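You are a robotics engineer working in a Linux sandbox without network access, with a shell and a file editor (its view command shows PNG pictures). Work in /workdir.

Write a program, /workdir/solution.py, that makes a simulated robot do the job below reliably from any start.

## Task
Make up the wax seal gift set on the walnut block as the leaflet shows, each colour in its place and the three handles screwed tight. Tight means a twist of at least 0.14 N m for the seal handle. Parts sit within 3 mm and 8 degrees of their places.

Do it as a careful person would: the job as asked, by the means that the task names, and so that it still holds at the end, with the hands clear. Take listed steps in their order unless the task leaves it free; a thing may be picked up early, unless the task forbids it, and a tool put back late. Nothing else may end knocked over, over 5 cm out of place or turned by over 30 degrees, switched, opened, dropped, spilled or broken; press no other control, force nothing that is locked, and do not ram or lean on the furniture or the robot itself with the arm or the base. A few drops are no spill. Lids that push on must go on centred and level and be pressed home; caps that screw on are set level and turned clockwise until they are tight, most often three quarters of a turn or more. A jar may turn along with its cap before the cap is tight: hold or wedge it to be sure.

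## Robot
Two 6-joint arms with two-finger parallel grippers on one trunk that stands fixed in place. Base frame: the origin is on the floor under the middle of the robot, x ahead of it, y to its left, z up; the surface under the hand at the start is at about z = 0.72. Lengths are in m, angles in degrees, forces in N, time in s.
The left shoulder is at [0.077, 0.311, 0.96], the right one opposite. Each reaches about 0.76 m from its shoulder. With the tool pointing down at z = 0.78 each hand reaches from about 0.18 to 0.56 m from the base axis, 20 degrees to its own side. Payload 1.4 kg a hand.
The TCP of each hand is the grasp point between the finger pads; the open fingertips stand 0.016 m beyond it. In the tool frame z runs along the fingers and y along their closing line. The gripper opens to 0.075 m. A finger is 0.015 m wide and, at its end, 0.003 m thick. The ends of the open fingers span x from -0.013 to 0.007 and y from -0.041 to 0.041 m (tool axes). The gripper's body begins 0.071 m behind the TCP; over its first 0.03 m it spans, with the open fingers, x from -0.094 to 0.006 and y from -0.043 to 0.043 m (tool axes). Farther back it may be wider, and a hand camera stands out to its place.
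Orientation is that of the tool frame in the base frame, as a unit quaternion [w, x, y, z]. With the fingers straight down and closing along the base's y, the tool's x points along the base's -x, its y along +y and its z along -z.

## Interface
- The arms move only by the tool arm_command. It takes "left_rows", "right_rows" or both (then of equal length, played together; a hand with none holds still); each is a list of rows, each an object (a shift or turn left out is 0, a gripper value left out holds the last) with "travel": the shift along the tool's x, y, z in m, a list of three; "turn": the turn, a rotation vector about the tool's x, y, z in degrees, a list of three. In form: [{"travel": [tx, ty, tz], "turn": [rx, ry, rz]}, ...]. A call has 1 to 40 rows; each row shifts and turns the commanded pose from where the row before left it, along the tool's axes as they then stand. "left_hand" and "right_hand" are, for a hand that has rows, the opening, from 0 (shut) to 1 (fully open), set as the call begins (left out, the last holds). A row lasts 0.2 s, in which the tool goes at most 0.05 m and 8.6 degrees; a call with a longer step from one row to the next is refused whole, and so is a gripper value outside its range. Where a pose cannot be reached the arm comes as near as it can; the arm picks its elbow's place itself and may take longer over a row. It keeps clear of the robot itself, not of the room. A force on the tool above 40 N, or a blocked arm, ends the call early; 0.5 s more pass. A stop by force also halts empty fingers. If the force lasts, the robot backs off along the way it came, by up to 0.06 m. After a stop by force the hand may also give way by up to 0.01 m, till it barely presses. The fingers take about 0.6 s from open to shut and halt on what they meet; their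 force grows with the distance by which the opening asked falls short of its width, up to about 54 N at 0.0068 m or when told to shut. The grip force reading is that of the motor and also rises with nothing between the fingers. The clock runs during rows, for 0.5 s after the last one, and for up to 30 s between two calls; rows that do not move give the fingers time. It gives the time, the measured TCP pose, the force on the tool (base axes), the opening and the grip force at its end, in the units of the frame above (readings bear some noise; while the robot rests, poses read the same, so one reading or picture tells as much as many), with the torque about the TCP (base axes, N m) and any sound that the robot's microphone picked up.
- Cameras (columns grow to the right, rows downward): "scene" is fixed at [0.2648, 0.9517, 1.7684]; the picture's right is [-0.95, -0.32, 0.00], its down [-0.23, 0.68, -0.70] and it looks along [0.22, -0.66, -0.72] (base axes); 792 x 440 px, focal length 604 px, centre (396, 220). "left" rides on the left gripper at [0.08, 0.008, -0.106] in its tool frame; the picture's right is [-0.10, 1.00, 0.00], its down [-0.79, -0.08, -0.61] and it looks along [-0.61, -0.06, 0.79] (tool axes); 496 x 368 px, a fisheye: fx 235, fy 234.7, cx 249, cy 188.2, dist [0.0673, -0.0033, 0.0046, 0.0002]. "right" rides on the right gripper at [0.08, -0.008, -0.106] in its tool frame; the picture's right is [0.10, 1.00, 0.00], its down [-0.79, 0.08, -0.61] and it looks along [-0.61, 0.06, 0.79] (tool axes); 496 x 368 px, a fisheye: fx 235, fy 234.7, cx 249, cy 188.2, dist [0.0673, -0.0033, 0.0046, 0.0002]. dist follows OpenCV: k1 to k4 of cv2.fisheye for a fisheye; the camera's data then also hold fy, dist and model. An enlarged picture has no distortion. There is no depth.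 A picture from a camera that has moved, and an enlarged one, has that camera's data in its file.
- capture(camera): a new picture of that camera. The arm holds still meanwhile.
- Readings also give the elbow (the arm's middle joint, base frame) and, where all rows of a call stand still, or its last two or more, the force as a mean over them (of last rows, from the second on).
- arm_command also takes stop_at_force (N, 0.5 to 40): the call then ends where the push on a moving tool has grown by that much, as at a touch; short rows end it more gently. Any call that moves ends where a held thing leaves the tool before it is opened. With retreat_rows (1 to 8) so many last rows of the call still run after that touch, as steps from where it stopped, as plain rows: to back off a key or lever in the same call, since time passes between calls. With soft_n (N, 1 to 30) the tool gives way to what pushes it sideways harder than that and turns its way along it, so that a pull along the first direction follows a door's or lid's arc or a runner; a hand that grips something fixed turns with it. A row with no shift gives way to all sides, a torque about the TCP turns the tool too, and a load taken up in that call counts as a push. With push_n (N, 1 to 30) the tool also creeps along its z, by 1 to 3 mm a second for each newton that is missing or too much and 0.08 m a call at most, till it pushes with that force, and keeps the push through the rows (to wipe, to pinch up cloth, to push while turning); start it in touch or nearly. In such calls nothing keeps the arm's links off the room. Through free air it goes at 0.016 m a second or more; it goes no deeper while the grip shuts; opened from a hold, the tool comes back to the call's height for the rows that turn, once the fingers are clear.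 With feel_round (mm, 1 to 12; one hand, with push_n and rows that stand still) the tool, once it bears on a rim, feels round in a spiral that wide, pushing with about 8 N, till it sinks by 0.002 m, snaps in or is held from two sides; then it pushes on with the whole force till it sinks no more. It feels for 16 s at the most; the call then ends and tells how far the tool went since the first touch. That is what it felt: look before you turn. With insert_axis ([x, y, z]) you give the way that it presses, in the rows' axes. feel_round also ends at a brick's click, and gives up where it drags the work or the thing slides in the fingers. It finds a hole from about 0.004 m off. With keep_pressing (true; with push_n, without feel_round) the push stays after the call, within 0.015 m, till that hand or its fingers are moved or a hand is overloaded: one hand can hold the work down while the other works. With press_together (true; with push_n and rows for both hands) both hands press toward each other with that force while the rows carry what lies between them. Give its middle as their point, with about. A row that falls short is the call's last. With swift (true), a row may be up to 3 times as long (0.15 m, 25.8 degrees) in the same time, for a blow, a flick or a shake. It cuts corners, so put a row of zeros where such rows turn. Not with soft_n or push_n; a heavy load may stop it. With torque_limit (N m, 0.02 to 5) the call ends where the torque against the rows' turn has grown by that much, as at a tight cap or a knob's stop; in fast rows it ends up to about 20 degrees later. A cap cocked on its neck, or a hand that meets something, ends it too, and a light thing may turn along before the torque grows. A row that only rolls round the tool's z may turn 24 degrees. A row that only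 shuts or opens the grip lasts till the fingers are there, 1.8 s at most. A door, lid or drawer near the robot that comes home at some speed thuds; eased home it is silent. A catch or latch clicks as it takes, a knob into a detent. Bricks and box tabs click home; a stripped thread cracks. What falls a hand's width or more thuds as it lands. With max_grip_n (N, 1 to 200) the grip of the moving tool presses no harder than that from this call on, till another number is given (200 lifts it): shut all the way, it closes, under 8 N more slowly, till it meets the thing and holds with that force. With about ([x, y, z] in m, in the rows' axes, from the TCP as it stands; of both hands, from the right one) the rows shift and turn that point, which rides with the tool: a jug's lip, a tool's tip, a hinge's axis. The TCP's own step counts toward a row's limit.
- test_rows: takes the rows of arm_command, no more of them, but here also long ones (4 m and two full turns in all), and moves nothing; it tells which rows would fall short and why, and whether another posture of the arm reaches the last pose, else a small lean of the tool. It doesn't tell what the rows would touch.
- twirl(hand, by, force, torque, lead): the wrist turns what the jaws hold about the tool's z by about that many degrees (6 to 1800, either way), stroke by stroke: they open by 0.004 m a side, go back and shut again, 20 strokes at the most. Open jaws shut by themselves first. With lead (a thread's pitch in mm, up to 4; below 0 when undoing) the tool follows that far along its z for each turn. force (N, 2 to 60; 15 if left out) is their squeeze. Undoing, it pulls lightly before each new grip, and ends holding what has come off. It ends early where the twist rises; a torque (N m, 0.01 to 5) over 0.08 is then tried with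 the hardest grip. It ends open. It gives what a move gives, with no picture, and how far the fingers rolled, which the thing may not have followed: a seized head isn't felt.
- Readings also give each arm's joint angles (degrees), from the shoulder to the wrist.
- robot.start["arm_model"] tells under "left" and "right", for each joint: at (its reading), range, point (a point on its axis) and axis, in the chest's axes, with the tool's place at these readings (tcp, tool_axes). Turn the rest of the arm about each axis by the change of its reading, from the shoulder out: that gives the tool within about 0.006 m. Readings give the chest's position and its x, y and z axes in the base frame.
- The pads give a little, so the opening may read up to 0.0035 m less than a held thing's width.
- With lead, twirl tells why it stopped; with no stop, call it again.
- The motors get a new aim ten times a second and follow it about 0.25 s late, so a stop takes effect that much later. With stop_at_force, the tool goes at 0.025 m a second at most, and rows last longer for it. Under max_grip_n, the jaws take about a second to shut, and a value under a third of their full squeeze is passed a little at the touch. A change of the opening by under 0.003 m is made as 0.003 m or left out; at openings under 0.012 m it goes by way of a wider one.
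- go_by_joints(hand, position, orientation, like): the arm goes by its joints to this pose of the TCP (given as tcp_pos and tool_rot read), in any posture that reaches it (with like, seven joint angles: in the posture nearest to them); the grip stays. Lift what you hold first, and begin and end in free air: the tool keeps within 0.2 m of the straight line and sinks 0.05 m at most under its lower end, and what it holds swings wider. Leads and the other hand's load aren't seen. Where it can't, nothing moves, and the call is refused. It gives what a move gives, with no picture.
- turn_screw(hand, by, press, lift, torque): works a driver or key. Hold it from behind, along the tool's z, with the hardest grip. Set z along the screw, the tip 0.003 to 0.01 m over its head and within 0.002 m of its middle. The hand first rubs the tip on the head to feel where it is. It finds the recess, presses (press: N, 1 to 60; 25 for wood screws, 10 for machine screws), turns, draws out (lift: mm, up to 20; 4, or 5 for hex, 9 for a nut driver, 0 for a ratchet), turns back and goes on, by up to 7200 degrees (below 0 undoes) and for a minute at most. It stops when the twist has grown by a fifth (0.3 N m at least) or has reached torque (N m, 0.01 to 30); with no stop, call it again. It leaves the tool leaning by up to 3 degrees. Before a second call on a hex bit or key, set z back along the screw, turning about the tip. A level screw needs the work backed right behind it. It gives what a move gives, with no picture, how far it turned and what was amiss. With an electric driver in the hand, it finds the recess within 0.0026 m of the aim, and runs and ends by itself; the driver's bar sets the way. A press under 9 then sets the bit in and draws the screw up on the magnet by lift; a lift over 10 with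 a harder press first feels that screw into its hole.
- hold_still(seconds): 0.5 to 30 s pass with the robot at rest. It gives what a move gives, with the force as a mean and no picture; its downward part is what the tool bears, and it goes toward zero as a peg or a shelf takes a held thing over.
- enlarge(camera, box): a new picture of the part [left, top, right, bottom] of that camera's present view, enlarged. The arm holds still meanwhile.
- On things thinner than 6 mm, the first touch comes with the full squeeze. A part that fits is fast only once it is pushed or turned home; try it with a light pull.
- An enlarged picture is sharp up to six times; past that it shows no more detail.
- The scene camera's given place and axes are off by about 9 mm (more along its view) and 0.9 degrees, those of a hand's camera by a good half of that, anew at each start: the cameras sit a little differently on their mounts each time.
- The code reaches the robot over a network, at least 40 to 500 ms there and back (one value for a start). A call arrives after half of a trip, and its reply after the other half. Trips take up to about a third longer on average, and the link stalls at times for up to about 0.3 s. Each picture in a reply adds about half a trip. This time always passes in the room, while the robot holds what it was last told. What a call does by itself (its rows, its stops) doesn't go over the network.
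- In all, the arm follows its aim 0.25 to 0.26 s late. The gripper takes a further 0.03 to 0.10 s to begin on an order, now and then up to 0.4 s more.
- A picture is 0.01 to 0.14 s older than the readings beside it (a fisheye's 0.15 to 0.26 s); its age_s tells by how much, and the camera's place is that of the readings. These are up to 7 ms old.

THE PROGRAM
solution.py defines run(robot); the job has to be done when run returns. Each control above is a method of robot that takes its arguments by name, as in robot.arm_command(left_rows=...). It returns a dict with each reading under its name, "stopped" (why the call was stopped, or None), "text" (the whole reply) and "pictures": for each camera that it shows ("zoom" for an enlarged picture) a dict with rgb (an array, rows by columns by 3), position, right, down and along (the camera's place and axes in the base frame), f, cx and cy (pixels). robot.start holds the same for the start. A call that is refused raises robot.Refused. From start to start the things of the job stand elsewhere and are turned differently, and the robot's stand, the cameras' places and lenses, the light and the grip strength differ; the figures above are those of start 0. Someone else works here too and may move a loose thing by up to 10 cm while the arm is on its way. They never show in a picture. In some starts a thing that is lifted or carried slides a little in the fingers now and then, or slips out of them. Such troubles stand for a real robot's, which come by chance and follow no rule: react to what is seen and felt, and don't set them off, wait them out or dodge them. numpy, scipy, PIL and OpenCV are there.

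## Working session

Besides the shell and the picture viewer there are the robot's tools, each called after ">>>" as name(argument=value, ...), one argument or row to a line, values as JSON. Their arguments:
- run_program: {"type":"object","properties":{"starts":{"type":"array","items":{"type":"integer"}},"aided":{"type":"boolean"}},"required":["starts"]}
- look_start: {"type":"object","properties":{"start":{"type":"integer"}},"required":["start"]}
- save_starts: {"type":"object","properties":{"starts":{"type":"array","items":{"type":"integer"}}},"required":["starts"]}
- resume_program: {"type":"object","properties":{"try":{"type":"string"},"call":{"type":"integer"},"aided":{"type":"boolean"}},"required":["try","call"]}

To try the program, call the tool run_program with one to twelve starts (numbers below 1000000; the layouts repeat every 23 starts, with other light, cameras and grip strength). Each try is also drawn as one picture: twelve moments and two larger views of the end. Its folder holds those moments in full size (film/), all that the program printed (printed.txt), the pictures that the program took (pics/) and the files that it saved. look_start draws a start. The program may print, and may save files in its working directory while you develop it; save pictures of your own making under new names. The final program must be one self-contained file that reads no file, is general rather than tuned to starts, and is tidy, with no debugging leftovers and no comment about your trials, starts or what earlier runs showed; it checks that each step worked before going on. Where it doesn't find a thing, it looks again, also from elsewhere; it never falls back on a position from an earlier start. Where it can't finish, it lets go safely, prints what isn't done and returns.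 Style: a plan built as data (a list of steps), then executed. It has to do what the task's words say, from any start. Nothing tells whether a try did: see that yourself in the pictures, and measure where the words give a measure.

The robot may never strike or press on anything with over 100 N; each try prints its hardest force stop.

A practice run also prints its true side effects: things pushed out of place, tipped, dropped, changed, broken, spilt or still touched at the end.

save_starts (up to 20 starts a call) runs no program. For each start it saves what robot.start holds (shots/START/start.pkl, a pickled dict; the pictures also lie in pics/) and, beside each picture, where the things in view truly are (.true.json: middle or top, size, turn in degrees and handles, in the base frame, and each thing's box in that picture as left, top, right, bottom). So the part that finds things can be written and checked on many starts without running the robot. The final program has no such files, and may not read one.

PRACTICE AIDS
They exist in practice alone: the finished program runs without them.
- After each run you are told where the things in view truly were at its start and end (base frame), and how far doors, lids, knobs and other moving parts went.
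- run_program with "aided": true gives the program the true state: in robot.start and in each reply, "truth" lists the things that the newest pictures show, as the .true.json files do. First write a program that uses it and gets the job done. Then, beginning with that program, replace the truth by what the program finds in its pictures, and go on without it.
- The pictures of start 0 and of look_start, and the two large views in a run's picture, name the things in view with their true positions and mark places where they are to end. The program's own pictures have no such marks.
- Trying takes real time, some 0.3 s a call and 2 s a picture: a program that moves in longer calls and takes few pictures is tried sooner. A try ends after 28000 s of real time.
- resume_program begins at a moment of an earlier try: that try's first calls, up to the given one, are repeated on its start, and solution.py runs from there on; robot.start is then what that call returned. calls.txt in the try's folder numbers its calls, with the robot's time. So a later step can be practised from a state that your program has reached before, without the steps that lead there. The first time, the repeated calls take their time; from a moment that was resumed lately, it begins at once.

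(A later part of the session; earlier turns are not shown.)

```bash
cd /workdir/dev; cat hand.py see.py
```

```text
# ---------------------------------------------------------------- the robot

SIDE = {"left": 1.0, "right": -1.0}
JOINT_RANGE = np.array([[-140, 140], [-88, 118], [16, 175], [-88, 88], [-88, 88], [-118, 118]], float)
UPPER_ARM, FOREARM, ELBOW_KINK, STRETCHED, BENT_ELBOW = 0.264, 0.2523, 13.77, 32, 45
WRIST, STALK_END = np.array([-0.044, 0, -0.1663]), np.array([0.106, 0, -0.11, 1])
PLATFORM_FRONT, PLATFORM_TOP = 0.172, 0.9
PADS = np.array([-2, 0, 7]) * MM
FULL_OPENING, PAD_GIVE = 0.075, 0.033 * MM


def finger_solids(side):
    """A finger whose pad lies at y = 0, from sections (z, x from, x to, y from, y to)."""
    sections = [(16, -4.3, 5, 0, 2), (14, -6.8, 6.5, 0, 2.7), (-12, -29, 6.5, 0, 7.5), (-53, -80, 6.5, 3.8, 25)]
    corners = [[(x, side * y, z) for x in (a, b) for y in (c, d)] for z, a, b, c, d in sections]
    return [Solid(np.concatenate(part) * MM) for part in (corners[:3], corners[2:])]


FINGERS = {side: Shape(*finger_solids(side)) for side in (-1, 1)}
PALM = Shape(box((-90, -43, -101), (8, 43, -62)))
BODY = Shape(*PALM.solids, box((55, -28, -135), (106, 28, -92)), prism(polygon(8, 30) - (44, 0), -330, -101))


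def tool_pose(p, heading=0.0, lean=0.0):
    """Fingers down, turned to a heading and leaning out along it, with the camera behind."""
    return shift(p) @ turn(Z * heading) @ turn(Y * (180 - lean))


def hub(name):
    return np.array([0.06, 0.3 * SIDE[name], 0.96])


def joint_angles(name, T):
    x, z = T[..., :3, 0], T[..., :3, 2]
    wrist = T[..., :3, 3] + T[..., :3, :3] @ WRIST - hub(name)
    outward = unit(wrist * [1, 1, 0])
    pitch = np.arctan2((z * outward).sum(-1), z[..., 2]) % (2 * np.pi)
    out = (wrist * outward).sum(-1) - 0.02 - 0.074 * np.sin(pitch)
    up = wrist[..., 2] - 0.074 * np.cos(pitch)
    upper, fore = UPPER_ARM, FOREARM
    cosine = (out ** 2 + up ** 2 - upper ** 2 - fore ** 2) / (2 * upper * fore)
    bend = np.arccos(np.clip(cosine, -1, 1))
    shoulder = np.arctan2(out, up) - np.arctan2(fore * np.sin(bend), upper + fore * np.cos(bend))
    elbow = bend + np.radians(ELBOW_KINK)
    level = np.cos(pitch)[..., None] * outward - np.sin(pitch)[..., None] * Z
    return np.degrees(np.stack([
        np.arctan2(wrist[..., 1], wrist[..., 0]), shoulder, elbow - np.maximum(cosine - 1, 0), pitch - shoulder - elbow,
        np.arcsin(np.clip((z * np.cross(Z, outward)).sum(-1), -1, 1)),
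        np.arctan2((np.cross(level, x) * z).sum(-1), (level * x).sum(-1))], -1))


def pose_at(name, angles):
    base, shoulder, elbow, wrist, side, roll = angles
    arm = shift(hub(name)) @ turn(Z * base) @ shift(0.02 * X) @ turn(Y * shoulder)
    arm = arm @ shift(UPPER_ARM * Z) @ turn(Y * (elbow - ELBOW_KINK)) @ shift(FOREARM * Z) @ turn(Y * (wrist + ELBOW_KINK))
    return arm @ shift(0.074 * Z) @ turn(-X * side) @ turn(Z * roll) @ shift(-WRIST)


def bent(name, T, by):
    """Where a tool pose goes when the joints turn on by some degrees."""
    angles = joint_angles(name, T)
    return pose_at(name, angles + by) @ inv(pose_at(name, angles)) @ T


def drawn_in(angles, elbow):
    """Joint angles that bring the wrist as much nearer to the shoulder as it takes to bend the elbow this far."""
    angles = np.r_[angles[:2], max(angles[2], ELBOW_KINK), angles[3:]]
    return angles + max(elbow - angles[2], 0) * np.array([0, -0.5, 1, -0.5, 0, 0])


def within_reach(name, T, elbow):
    return pose_at(name, drawn_in(joint_angles(name, T), elbow))


def blend(A, B, part):
    rotation, travel = offset(A, B)
    return nudged(A, rotation * part, travel * part)


def between(A, B, step=0.04, degrees=7.5):
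    rotation, travel = offset(A, B)
    count = int(max(1, np.ceil(length(travel) / step), np.ceil(length(rotation) / degrees)))
    return [blend(A, B, (i + 1) / count) for i in range(count)]


def paced(name, chain, pace):
    """The rows, call by call, that go along a chain of poses with a gentle start and end.

    No joint turns faster than the pace, and the elbow the slower the straighter it is."""
    angles = joint_angles(name, np.array(chain))
    angles[:, 2] = 100 * np.log(np.maximum(angles[:, 2] - ELBOW_KINK, 8))
    turns = abs(np.diff(angles, axis=0)).max(1).clip(0, 60)
    clock, ramp = np.r_[0, np.cumsum(np.maximum(1, turns / pace))], int(min(turns.max(), pace) / 2.5)
    calls = int(np.ceil(clock[-1] / (40 - ramp)))
    ticks = np.arange(int(np.ceil(clock[-1] / calls)) + ramp) + 1
    progress = np.r_[0, np.cumsum(np.tile(np.minimum(ticks, ticks[::-1]).clip(0, ramp + 1), calls))]
    places = np.interp(progress / progress[-1] * clock[-1], clock, range(len(chain)))
    poses = np.array([blend(chain[int(at)], chain[int(np.ceil(at))], at % 1) for at in places])
    rows = [{"travel": S[:3, 3].tolist(), "turn": turn_of(S).tolist()} for S in inv(poses[:-1]) @ poses[1:]]
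    return [rows[i:i + len(ticks)] for i in range(0, len(rows), len(ticks))]


class Setback(Exception):
    """A step has not worked."""


Load = namedtuple("Load", "part hold width")


class Hand:
    """One arm with its camera.

    Its poses are true ones in the block's frame. They follow from the readings by where the robot stands (base),
    what the joints' readings lack (bias) and what the last picture showed beyond that (error)."""

    def __init__(self, robot, name):
        self.robot, self.name, self.reply = robot, name, robot.start
        self.lens = robot.start["pictures"][name]
        self.base, self.bias, self.error = np.eye(4), np.zeros(6), np.zeros((2, 3))
        self.doubt, self.anchors = np.diag([30.0, 30, 30, 5, 3, 3, 3, 3, 3]) ** 2, []
        self.aim, self.load, self.parked = self.reading, None, False
        axes = np.array([self.lens[k] for k in ("right", "down", "along")]).T
        self.mount = inv(self.reading) @ frame(Rotation.from_matrix(axes).as_matrix(), self.lens["position"])

    def read(self, what):
        return self.reply[f"{self.name}_{what}"]

    @property
    def reading(self):
        return frame(Rotation.from_quat(np.roll(self.read("tool_rot"), -1)).as_matrix(), self.read("tcp_pos"))

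    @property
    def pose(self):
        return nudged(self.reckoned(), *self.error)

    @property
    def width(self):
        return self.read("width")

    @property
    def holding(self):
        return self.load is not None and self.width > 3 * MM

    def reckoned(self, more=0):
        return self.base @ bent(self.name, self.reading, self.bias + more)

    def as_read(self, T):
        return bent(self.name, inv(self.base) @ nudged(T, *-self.error), -self.bias)

    def correct(self, tool, vagueness=0, anchor=True):
        """Takes a pose for the true one, as far as it is neither vague nor unlikely.

        An anchor in a new posture also improves base and bias, by a Kalman step."""
        def gap(A, B):
            rotation, travel = offset(A, B)
            return np.r_[travel / MM, rotation]

        reckoned, angles = self.reckoned(), joint_angles(self.name, self.reading)
        H = np.c_[np.eye(6)[:, :3], np.transpose([gap(reckoned, self.reckoned(more)) for more in np.eye(6)])]
        expected = H @ self.doubt @ H.T + np.diag([1.5] * 3 + [0.45] * 3) ** 2
        weights, surprise = inv(expected + vagueness), gap(reckoned, tool)
        if np.any(vagueness) and surprise @ weights @ surprise > 25:
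            return
        change = expected @ weights @ gap(self.pose, tool)
        tool, at_ease = nudged(self.pose, change[3:], change[:3] * MM), length(offset(self.reading, self.aim)[1]) < 4 * MM
        if anchor and at_ease and all(abs(angles - other).max() > 8 for other in self.anchors):
            gain = self.doubt @ H.T @ weights
            step = gain @ surprise
            self.base, self.bias = shift(step[:3] * MM) @ self.base, self.bias + step[3:]
            self.doubt = self.doubt - gain @ H @ self.doubt
            self.anchors.append(angles)
        self.error = np.array(offset(self.reckoned(), tool))

    def outward(self, point):
        """The level way from the shoulder to a point."""
        return (point - apply(self.base, hub(self.name))) * [1, 1, 0]

    def angles(self, T):
        return joint_angles(self.name, inv(self.base) @ T) - self.bias

    def room(self, T):
        """How much is left before a pose is out of reach.

        That is degrees to a joint's end or to the trunk, mm to the full reach, or mm from the camera to the arms' platform."""
        angles, stalk = self.angles(T), inv(self.base) @ T @ STALK_END
        inward, bend = -SIDE[self.name] * angles[..., 0], angles[..., 2] - ELBOW_KINK
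        body = np.minimum(70 - inward, 170 - angles[..., 2] - np.maximum(inward, 12))
        joints = np.minimum(angles - JOINT_RANGE[:, 0], JOINT_RANGE[:, 1] - angles).min(-1)
        platform = np.maximum(stalk[..., 0] - PLATFORM_FRONT, stalk[..., 2] - PLATFORM_TOP) / MM
        return np.min([joints, body, platform, 0.0157 * bend * abs(bend) + 2], 0)

    def ease(self, T):
        """How well the elbow is bent, given the wrist. A stretched arm is hard to aim and misjudges forces."""
        angles = self.angles(T)
        return angles[..., 2] - 0.15 * abs(angles[..., 4])

    def gripper(self):
        return [(FINGERS[s], self.pose @ shift(s * Y * self.width / 2)) for s in (-1, 1)] + [(PALM, self.pose)]

    def carried(self):
        return [(self.load.part.form.shape, self.pose @ inv(self.load.hold))] if self.load else []

    def command(self, rows, opening=None, **options):
        if opening is not None:
            options[f"{self.name}_hand"] = float(np.clip(opening / FULL_OPENING, 0, 1))
        self.parked, self.reply = False, self.robot.arm_command(**{f"{self.name}_rows": rows}, **options)
        if self.reply["stopped"]:
            self.aim = self.reading
        if self.load and abs(self.width - self.load.width) > 5 * MM:
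            self.load = self.load._replace(width=self.width)
            raise Setback(f"the {self.load.part.name} has slipped")
        if self.reply["stopped"] and "stop_at_force" not in options:
            raise Setback(f"the {self.name} arm was stopped: {self.reply['stopped']}")

    def settle(self):
        for _ in range(5):
            before = self.reading
            self.command([{}])
            if alike(self.reading, before, 0.4, 0.25):
                return

    def follow(self, poses, pace=10, pressing=False, elbow=STRETCHED - 3, **options):
        """Leads the tool through poses, or as near as it gets with the elbow no straighter than an angle.

        In free air, a part of what it then lags behind its aim is made up for."""
        chain = [self.aim]
        for T in poses if len(poses) else [self.pose]:
            chain += between(chain[-1], within_reach(self.name, self.as_read(T), elbow), 0.047, 8.2)
        calls, self.aim = paced(self.name, chain, pace), chain[-1]
        for rows in calls:
            self.command(rows, **options)
            if self.reply["stopped"]:
                break
        self.settle()
        if not pressing:
            rotation, travel = offset(self.reading, self.aim)
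            self.aim = nudged(self.reading, (0.7 * rotation).clip(-0.6, 0.6), (0.7 * travel).clip(-2 * MM, 2 * MM))

    def move(self, T, step=0.02, **options):
        self.follow(between(self.pose, T, step), **options)

    def shut(self, force):
        self.command([{}] * 3, 0, max_grip_n=force)

    def open(self, opening):
        self.load = None
        self.command([{}] * 3, opening)

    def arc(self, *vias):
        """Poses from here through some others with the joints turning evenly, within their ranges and the elbow bent."""
        angles, path = self.angles(np.array([self.pose, *vias])), []
        for on_way in angles[1:-1]:
            on_way[:] = drawn_in(on_way, BENT_ELBOW).clip(JOINT_RANGE[:, 0] + 5, JOINT_RANGE[:, 1] - 5)
        for first, last in zip(angles, angles[1:]):
            count, excess = 1, 1
            while excess >= 1 and abs(last - first).max() > 0.1:
                count = int(np.ceil(count * excess * 1.01))
                poses = [self.base @ pose_at(self.name, q + self.bias) for q in np.linspace(first, last, count)]
                excess = max(max(length(r) / 8, length(p) / 0.045) for r, p in map(offset, poses, poses[1:]))
                path += poses[1:] * int(excess < 1)
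        return path

    def vantages(self, point, distance, aside=0):
        """Poses that show a point above the fingertips, with costs that favour near and steep views."""
        found = []
        for factor, above, lean in product((1, 1.2, 1.45, 1.75), (21, 31), range(-10, 50, 5)):
            T = tool_pose([0, 0, 0], bearing(self.outward(point)) + aside, lean)
            sight = T @ self.mount @ turn(X * above) @ shift(Z * distance * factor)
            T = shift(point - sight[:3, 3]) @ T
            if self.room(T) > 20:
                found.append((factor / abs(sight[2, 2]) ** 1.5 + 0.03 * above, T))
        return sorted(found, key=lambda f: f[0])

    def look(self, point, radius):
        """An enlarged picture of what lies round a point."""
        local = apply(inv(self.pose @ self.mount), point)
        off_axis = min(np.arctan2(length(local[:2]), local[2]), 1.0)
        bent = off_axis * np.polyval(np.r_[self.lens["dist"][::-1], 1], off_axis ** 2)
        pixel = unit(local[:2]) * bent * self.lens["f"] + [self.lens["cx"], self.lens["cy"]]
        half = np.clip(np.arctan2(radius, length(local)) * self.lens["f"], 40, 110)
        middle = np.clip(pixel, half, np.array(self.lens["rgb"].shape[1::-1]) - half)
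        return self.enlarge(np.r_[middle - half, middle + half])

    def enlarge(self, window):
        picture = self.robot.enlarge(camera=self.name, box=[int(v) for v in window])["pictures"]["zoom"]
        return View(picture, self.pose @ self.mount)

    def calibrate(self):
        """Finds how the camera sits on its mount from where the open fingertips show."""
        view, tool = self.enlarge([149, 130, 349, 330]), self.pose
        dark = np.clip((np.percentile(view.tone[..., 0], 85) - 0.35 - view.tone[..., 0]) / 0.4, 0, 1)
        fingers = Shape(*[Solid(s.corners + side * Y * self.width / 2) for side in FINGERS for s in FINGERS[side].solids])
        roots = [(Shape(box((-90, -80, -101), (8, 80, -35))), tool)]
        T, score = max((fit(view, fingers, tool @ shift(np.array([x, y, 0]) * MM), 0.2, 6, roots, dark, 14, tool, np.zeros(3))
                        for x, y in product(range(-10, 11, 5), repeat=2)), key=lambda f: f[1])
        if score > 0.35:
            self.mount = inv(T @ shift(0.9 * MM * Z)) @ view.pose
        return score > 0.35


# ---------------------------------------------------------------- finding things

NEAREST, CLOSE, LIKELY, CERTAIN = 0.02, 0.3, 0.25, 0.45


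@dataclass(eq=False)
class Sighting:
    part: Part
    pose: np.ndarray
    score: float
    distance: float


def middle_of(part, T):
    return apply(T, part.form.shape.middle)


def rivals(a, b):
    """Whether two sightings are accounts of the same thing."""
< truncated lines 322-340 >
...eye) @ view.pose[:3, 2]).min() < NEAREST:
                points = apply(T, spread(*solid.ends, 0.01)[0])
                points = points[(points - view.eye) @ view.pose[:3, 2] > NEAREST]
            if len(points):
                pixels = (view.pixels(points) - corner) * scale
                cv2.fillConvexPoly(mask, cv2.convexHull(np.int32(np.rint(8 * pixels))), 1, shift=3)
    return mask.astype(np.float32)


def grown(mask, pixels):
    disc = cv2.getStructuringElement(cv2.MORPH_ELLIPSE, (2 * int(abs(pixels) + 0.5) + 1,) * 2)
    return (cv2.dilate if pixels > 0 else cv2.erode)(mask, disc)


def search_block(view, middle):
    """The poses near a place at which pale pockets in a green frame match the picture best."""
    step, half, reach = 4, np.array([23, 37]), 85
    pockets, top, border = np.zeros((3, *(2 * half[::-1] + 1)), np.float32)
    for place, outline in POCKETS.values():
        cv2.fillPoly(pockets, [np.int32(8 * ((outline(0) + place) / step + half))], 1, shift=3)
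    cv2.fillPoly(top, [np.int32(rectangle(145, 255) / step + half)], 1)
    cv2.polylines(border, [np.int32(rectangle(162, 272) / step + half)], True, 1, 3)
    pattern = np.dstack([pockets / pockets.sum() - (top - pockets) / (top - pockets).sum(), border / border.sum()])
    signs = np.dstack([view.likeness("pale"), view.likeness("green")])
    grid = np.dstack(np.meshgrid(*[np.arange(-reach, reach + 1) * step * MM] * 2, [0]))
    found = []
    for pitch, yaw in product((-6, -3, 0, 3, 6), range(0, 360, 5)):
        T = turn(view.pose[:3, 0] * pitch, view.eye) @ shift(middle) @ turn(Z * yaw)
        pixels = view.pixels(apply(T, grid))
        score = cv2.matchTemplate(sample(signs, pixels) * view.shows(pixels)[..., None], pattern, cv2.TM_CCORR)
        _, best, _, (i, j) = cv2.minMaxLoc(score)
        found.append((best, T @ shift(grid[j + half[1], i + half[0]])))
    return [T for _, T in sorted(found, key=lambda f: -f[0])[:8]]


def guesses(view, form, spot, evidence, earlier):
    """Poses near a spot at which a part, lying as it did earlier or another way, covers the evidence well."""
    cell, inner, outer = form.shape.radius / 16, 22, 36
    scale, centre = length(spot - view.eye) / view.f / cell, view.pixels(spot)
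    pixels = centre + np.dstack(np.meshgrid(*[np.arange(-outer, outer + 1)] * 2)) / scale
    patch = sample(evidence, pixels) * view.shows(pixels, 0)
    sight, tries, kept = unit(spot - view.eye), [], []
    poses = [shift(spot - apply(T, form.shape.middle)) @ T for T in earlier]
    poses += [attitude(form, up, yaw, spot) for up, yaw in product(form.rests + form.leanings, range(0, 360, form.yaw_step))]
    for i, T in enumerate(poses):
        mask = silhouette(view, [(form.skin, T)], (2 * inner + 1,) * 2, centre - inner / scale, scale)
        _, cover, _, place = cv2.minMaxLoc(cv2.matchTemplate(patch, mask, cv2.TM_CCORR))
        tries.append((cover * (1.05 if i < len(earlier) else form.usual(T) ** 0.5), T, place))
    tries.sort(key=lambda t: -t[0])
    for cover, T, place in tries:
        if len(kept) == form.guesses or (kept and cover < 0.7 * tries[0][0]):
            break
        if all(form.apart(T, other) > 20 for other in kept):
            ray = view.rays(centre + (np.array(place) + inner - outer) / scale)
            kept.append(shift(view.eye + ray * ((spot - view.eye) @ sight) / (ray @ sight) - spot) @ T)
    return kept


def landed(view, part, T):
    """The poses along the line of sight at which a part touches the ground, the nearest to the given one first."""
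    sight = unit(middle_of(part, T) - view.eye)
    ahead = FOOTING.landings(apply(T, part.form.shape.surface), sight, np.arange(-80, 80, 0.5) * MM)
    return [shift(sight * d) @ T for d in sorted(ahead, key=abs)] or [T]


def judge(view, part, T, like, clear, blockers):
    """Fits a part to the picture and rates how well its edges, its colour and its footing agree."""
    form, sight = part.form, middle_of(part, T) - view.eye
    distance, sight = length(sight), unit(sight)
    level = np.ptp(SURFACE.heights[SURFACE.cells(apply(T, form.shape.surface))]) < MM
    tilt = 2 if level and form.lean(T) < 1 else 8
    slack = (3 + 25 * distance * length(sight[:2]) / abs(sight[2])) / abs(sight[2])
    span = max(4.0, 3 * MM * view.f / distance)
    T, edges = fit(view, form.shape, T, [tilt, tilt, 8], 2.5 * np.eye(3) + np.outer(sight, sight) * slack / 2,
                   blockers, view.outline(part.colour), span)
    blank = form.is_blank(view, T)
    if blank and sight @ T[:3, 2] < 0:
        return judge(view, part, T @ form.flip, like, clear, blockers)
    mask = silhouette(view, [(form.skin, T)])
    beside = grown(mask, span) * (1 - grown(silhouette(view, [(form.shape, T)]), 1)) * (4 if part.colour == "white" else 1)
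    covered = (mask * like).sum()
    colour = covered / (covered + (mask * (1 - like) * clear).sum() + (beside * like).sum() + 1)
    whole = min(1, 1.3 * covered / (mask.sum() + 1)) * view.shows(view.pixels(apply(T, form.shape.corners))).mean()
    lacking = landed(view, part, T)[0][:3, 3] - T[:3, 3]
    footing = 0.5 + 0.5 / (1 + (length(lacking) / MM / slack / 2) ** 2)
    footing *= np.interp(form.lean(T), [4, 10], [1, 0.7 if level else 1]) * np.interp(-sight[2], [0.2, 0.4], [0.3, 1])
    T = shift(lacking * np.interp(distance, [0.12, 0.3], [0.5, 1])) @ T
    return Sighting(part, T, edges * colour * np.sqrt(whole) * footing * (1 if blank else form.usual(T)), distance)


def colour_map(view, colour, faded):
    """How much each pixel looks like a part of this colour, given what of the fixture lies behind it."""
    like = view.likeness(colour, faded)
    if colour == "green":
        rim = silhouette(view, [(Shape(FRAME), HERE)]) * (1 - silhouette(view, [(Shape(BLOCK), HERE)]))
        return like * (1 - 0.5 * grown(rim, 4))
    if colour == "white":
        return like * (1 - 0.5 * grown(silhouette(view, [(FLOORS, HERE)]), 5))
    if colour == "gold":
        dull = np.clip(6 * (view.tone[..., 2] - 0.3), 0, 1) * (abs(view.tone[..., 1] - 0.35) < 0.3)
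        return np.maximum(like, dull * (1 - grown(silhouette(view, [(FIXTURE, HERE)]), 4)))
    return like


def identify(view, parts, spot, clear, blockers, earlier):
    """The best account of a patch of colour: one of some parts, as it was seen earlier or in a new pose."""
    def belief(new):
        form = new.part.form
        known = any(s.part is new.part and s.score > LIKELY and s.distance < CLOSE and form.apart(s.pose, new.pose) < 20
                    for s in earlier)
        return new.score * (1.3 if known and form.is_unclear(new.pose, unit(spot - view.eye)) else 1)

    earlier = [s for s in earlier if s.part in parts and length(middle_of(s.part, s.pose) - spot) < 0.06
               and silhouette(view, [(s.part.form.shape, s.pose)], (1, 1), view.pixels(spot)).any()]
    likes = {colour: colour_map(view, colour, faded=True) * clear for colour in {part.colour for part in parts}}
    best, starts = None, [(s.part, s.pose) for s in earlier]
    for part in parts:
        like, poses = likes[part.colour], [s.pose for s in earlier if s.part is part]
        starts += [(part, T) for guess in guesses(view, part.form, spot, like - (1 - like) * clear, poses)
                   for T in landed(view, part, guess)]
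    while starts:
        new = max((judge(view, part, T, likes[part.colour], clear, blockers) for part, T in starts), key=belief)
        if best and new.score < best.score + 0.02:
            break
        best, starts = new, [(new.part, new.pose @ slide) for slide in new.part.form.slides]
    return best


def detect(view, parts, blockers, earlier):
    """The parts that show in a picture."""
    found, blockers = [], list(blockers)
    taken = grown(silhouette(view, blockers), 2)
    for colour in dict.fromkeys(part.colour for part in PARTS.values()):
        suspects = [p for p in parts if colour in (p.colour, IN_GLARE.get(p.colour))]
        left = grown(grown(np.uint8(colour_map(view, colour, faded=False) * (1 - taken) > 0.6), -3), 3)
        while suspects and left.any():
            _, labels, stats, centres = cv2.connectedComponentsWithStats(left)
            blob = 1 + stats[1:, cv2.CC_STAT_AREA].argmax()
            ray = view.rays(centres[blob])
            distance = min(GROUND.landings((view.eye - 8 * MM * Z)[None], ray, np.arange(0.04, 1, MM)), default=1)
            spot, area = view.eye + distance * ray, stats[blob, cv2.CC_STAT_AREA] * (distance / view.f / MM) ** 2
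            fitting = [p for p in suspects if 0.12 * (p.form.shape.radius / MM) ** 2 < area < 4000]
            on_table = -0.34 < spot[0] < 0.3 and abs(spot[1]) < 0.56
            best = on_table and identify(view, fitting, spot, 1 - taken, blockers + [(RAISED, HERE)], earlier)
            if best and best.score > 0.15:
                found.append(best)
                blockers.append((best.part.form.shape, best.pose))
                mask = grown(silhouette(view, blockers[-1:]), MM * view.f / distance)
                taken, left = np.maximum(taken, mask), grown(grown(left * np.uint8(1 - mask), -3), 3)
            else:
                left[labels == blob] = 0
    return found


def refit(view, part, T, blockers, turns, shifts, pivot=None, starts=(HERE,)):
    """The pose of a part that is known to be about somewhere, and how well it fits."""
    span, blockers = MM * view.f / length(middle_of(part, T) - view.eye), blockers + [(RAISED, HERE)]

    def best_from(poses, spans):
        return max((fit(view, part.form.shape, P, turns, shifts, blockers, view.outline(part.colour), span * mm, T, pivot)
                    for P, mm in product(poses, spans)), key=lambda f: f[1])

    found, _ = best_from([start @ T for start in starts], (1.5, 4))
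    return best_from([found @ slide for slide in [HERE, *part.form.slides]], (1, 2.5))


def in_fingers(view, part, T, tool, blockers, firm):
    """The pose of a held part and how well it fits. That it has swung or slid is believed only if that fits better.

    Nor is a firm hold readily taken to have crept on the pads, or a handle to hide behind its bulb."""
    closing, pads = tool[:3, 1], apply(tool, 10 * MM * Z)
    across, spin = np.outer(closing, closing), np.outer(T[:3, 2], T[:3, 2])
    turns, shifts, pivot = 1.5 * np.eye(3) + 7 * (across + spin), 3 * np.eye(3) - 2 * across, apply(inv(T), pads)
    kept = refit(view, part, T, blockers, turns, shifts, pivot)
    if firm:
        unmoved = refit(view, part, T, blockers, turns, 0.15 * np.eye(3) + 0.3 * across, pivot)
        kept = unmoved if unmoved[1] > kept[1] - 0.09 else kept
    if kept[1] > 0.55:
        return kept
    slides = [shift(tool[:3, :3] @ [x * MM, 0, z * MM]) @ turn(closing * swung, pads)
              for x, z in ((0, 0), (7, 0), (-7, 0), (0, 6)) for swung in (0, 15, -15)]
    slid = refit(view, part, T, blockers, turns, shifts, pivot, slides)
    end_on = part.form is HANDLE and angle(view.eye - middle_of(part, slid[0]), slid[0][:3, 2]) < 15
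    return slid if slid[1] > kept[1] + 0.12 and not end_on else kept


def astray(view, form, T, goal):
    """How far the corners of a part seem from their places at the most; depth, which shows less well, counts less."""
    corners = apply(T, form.shape.corners)
    off, sight = corners - apply(nearest_turn(form, goal, T), form.shape.corners), unit(corners - view.eye)
    return length(off - 0.5 * sight * (off * sight).sum(1, keepdims=True)).max()


def at_goal(view, part, goal, blockers):
    """The pose of a part that was put at a goal, and how well it fits. Where that is poor, it may lean on its pocket's rim."""
    fits = [refit(view, part, goal, blockers, 3, [1.5, 1.5, 3])]
    if fits[0][1] < 0.55 and part.form is not HANDLE:
        for axis in spins(6)[:, :3, 0]:
            leaning = shift((3 * np.cross(Z, axis) + 4.5 * Z) * MM) @ turn(16 * axis, middle_of(part, goal)) @ goal
            T, score = refit(view, part, leaning, blockers, 6, 2.5)
            fits.append((T, score - 0.2))
    return max(fits, key=lambda f: f[1])


class Landmarks:
    """The edges that a picture should show of the fixture and of the parts that are in their places."""
    middle = np.zeros(3)

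    def __init__(self, view, fixture, placed, blockers, gap):
        found, fixture = [], (fixture, HERE)
        for thing in [fixture, *placed]:
            shape, T = thing
            points, along, outline = shape.edges(apply(inv(T), view.eye), gap)
            points, along = apply(T, points), along @ T[:3, :3].T
            keep = view.shows(view.pixels(points)) & ((points[:, 2] > 0.5 * MM) | (thing is fixture))
            keep[keep] = ~view.hidden(points[keep], blockers + [other for other in placed if other is not thing])
            found.append((points[keep], along[keep], outline[keep] & (thing is fixture)))
        self.found = [np.concatenate(x) for x in zip(*found)]

    def edges(self, eye, gap):
        return self.found


def localise(view, tool, point, placed, blockers):
    """The tool's pose as the set in a picture tells it, and how much of the block's top (0 to 1) bears that out."""
    top = ring(np.array(list(product(range(-70, 71, 10), range(-125, 126, 10)))), 0) * MM
    shown = (view.shows(view.pixels(top)) & ~view.hidden(top, blockers)).mean()
    if shown < 0.08:
        return tool, 0.0
    span, pale = MM * view.f / length(point - view.eye), view.likeness("pale")
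    marks = Landmarks(view, FIXTURE, placed, blockers, 5 * MM / span)

    def best_from(*starts):
        return max((fit(view, marks, shift(view.pose[:3, :2] @ [x, y] * MM), 0.8, 3, [], pale, max(3, span * mm), HERE, tool[:3, 3])
                    for x, y, mm in starts), key=lambda f: f[1])

    T, score = best_from((0, 0, 1.5), (0, 0, 4), *ring(polygon(6, 4), 2))
    if score < 0.36:
        farther = best_from(*ring(polygon(9, 9), 2), *ring(polygon(15, 15), 2))
        T, score = farther if farther[1] > score + 0.05 else (T, score)
    return inv(T) @ tool, shown * (score > 0.3)


def orient(view, tool, point, placed, blockers):
    """The tool's pose as the board's edges tell it, or None. As they leave much open, it comes with a covariance (mm, degrees)."""
    span, cork = MM * view.f / length(point - view.eye), view.likeness("cork")
    marks = Landmarks(view, BARE, placed, blockers, MM)
    starts = [(0, 0, 2), (0, 0, 5), *ring(polygon(6, 5), 2.5), *ring(polygon(10, 11), 2.5)]
    T, score = max((fit(view, marks, shift(view.pose[:3, :2] @ [x, y] * MM), 0.7, 5, [], cork, max(3, span * mm), HERE, tool[:3, 3])
                    for x, y, mm in starts), key=lambda f: f[1] - 0.01 * length(apply(f[0], point) - point) / MM)
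    if score < 0.45 or not (found := edge_marks(view, marks, T, cork, [], 2)):
        return None
    points, pull, place, weight = found
    J = np.c_[unit(pull), np.radians(np.cross(points - tool[:3, 3], unit(pull))) / MM] / 1.3
    return inv(T) @ tool, inv(J.T @ (J * met(place, weight)[:, None]) + 1e-4 * np.eye(6))
```

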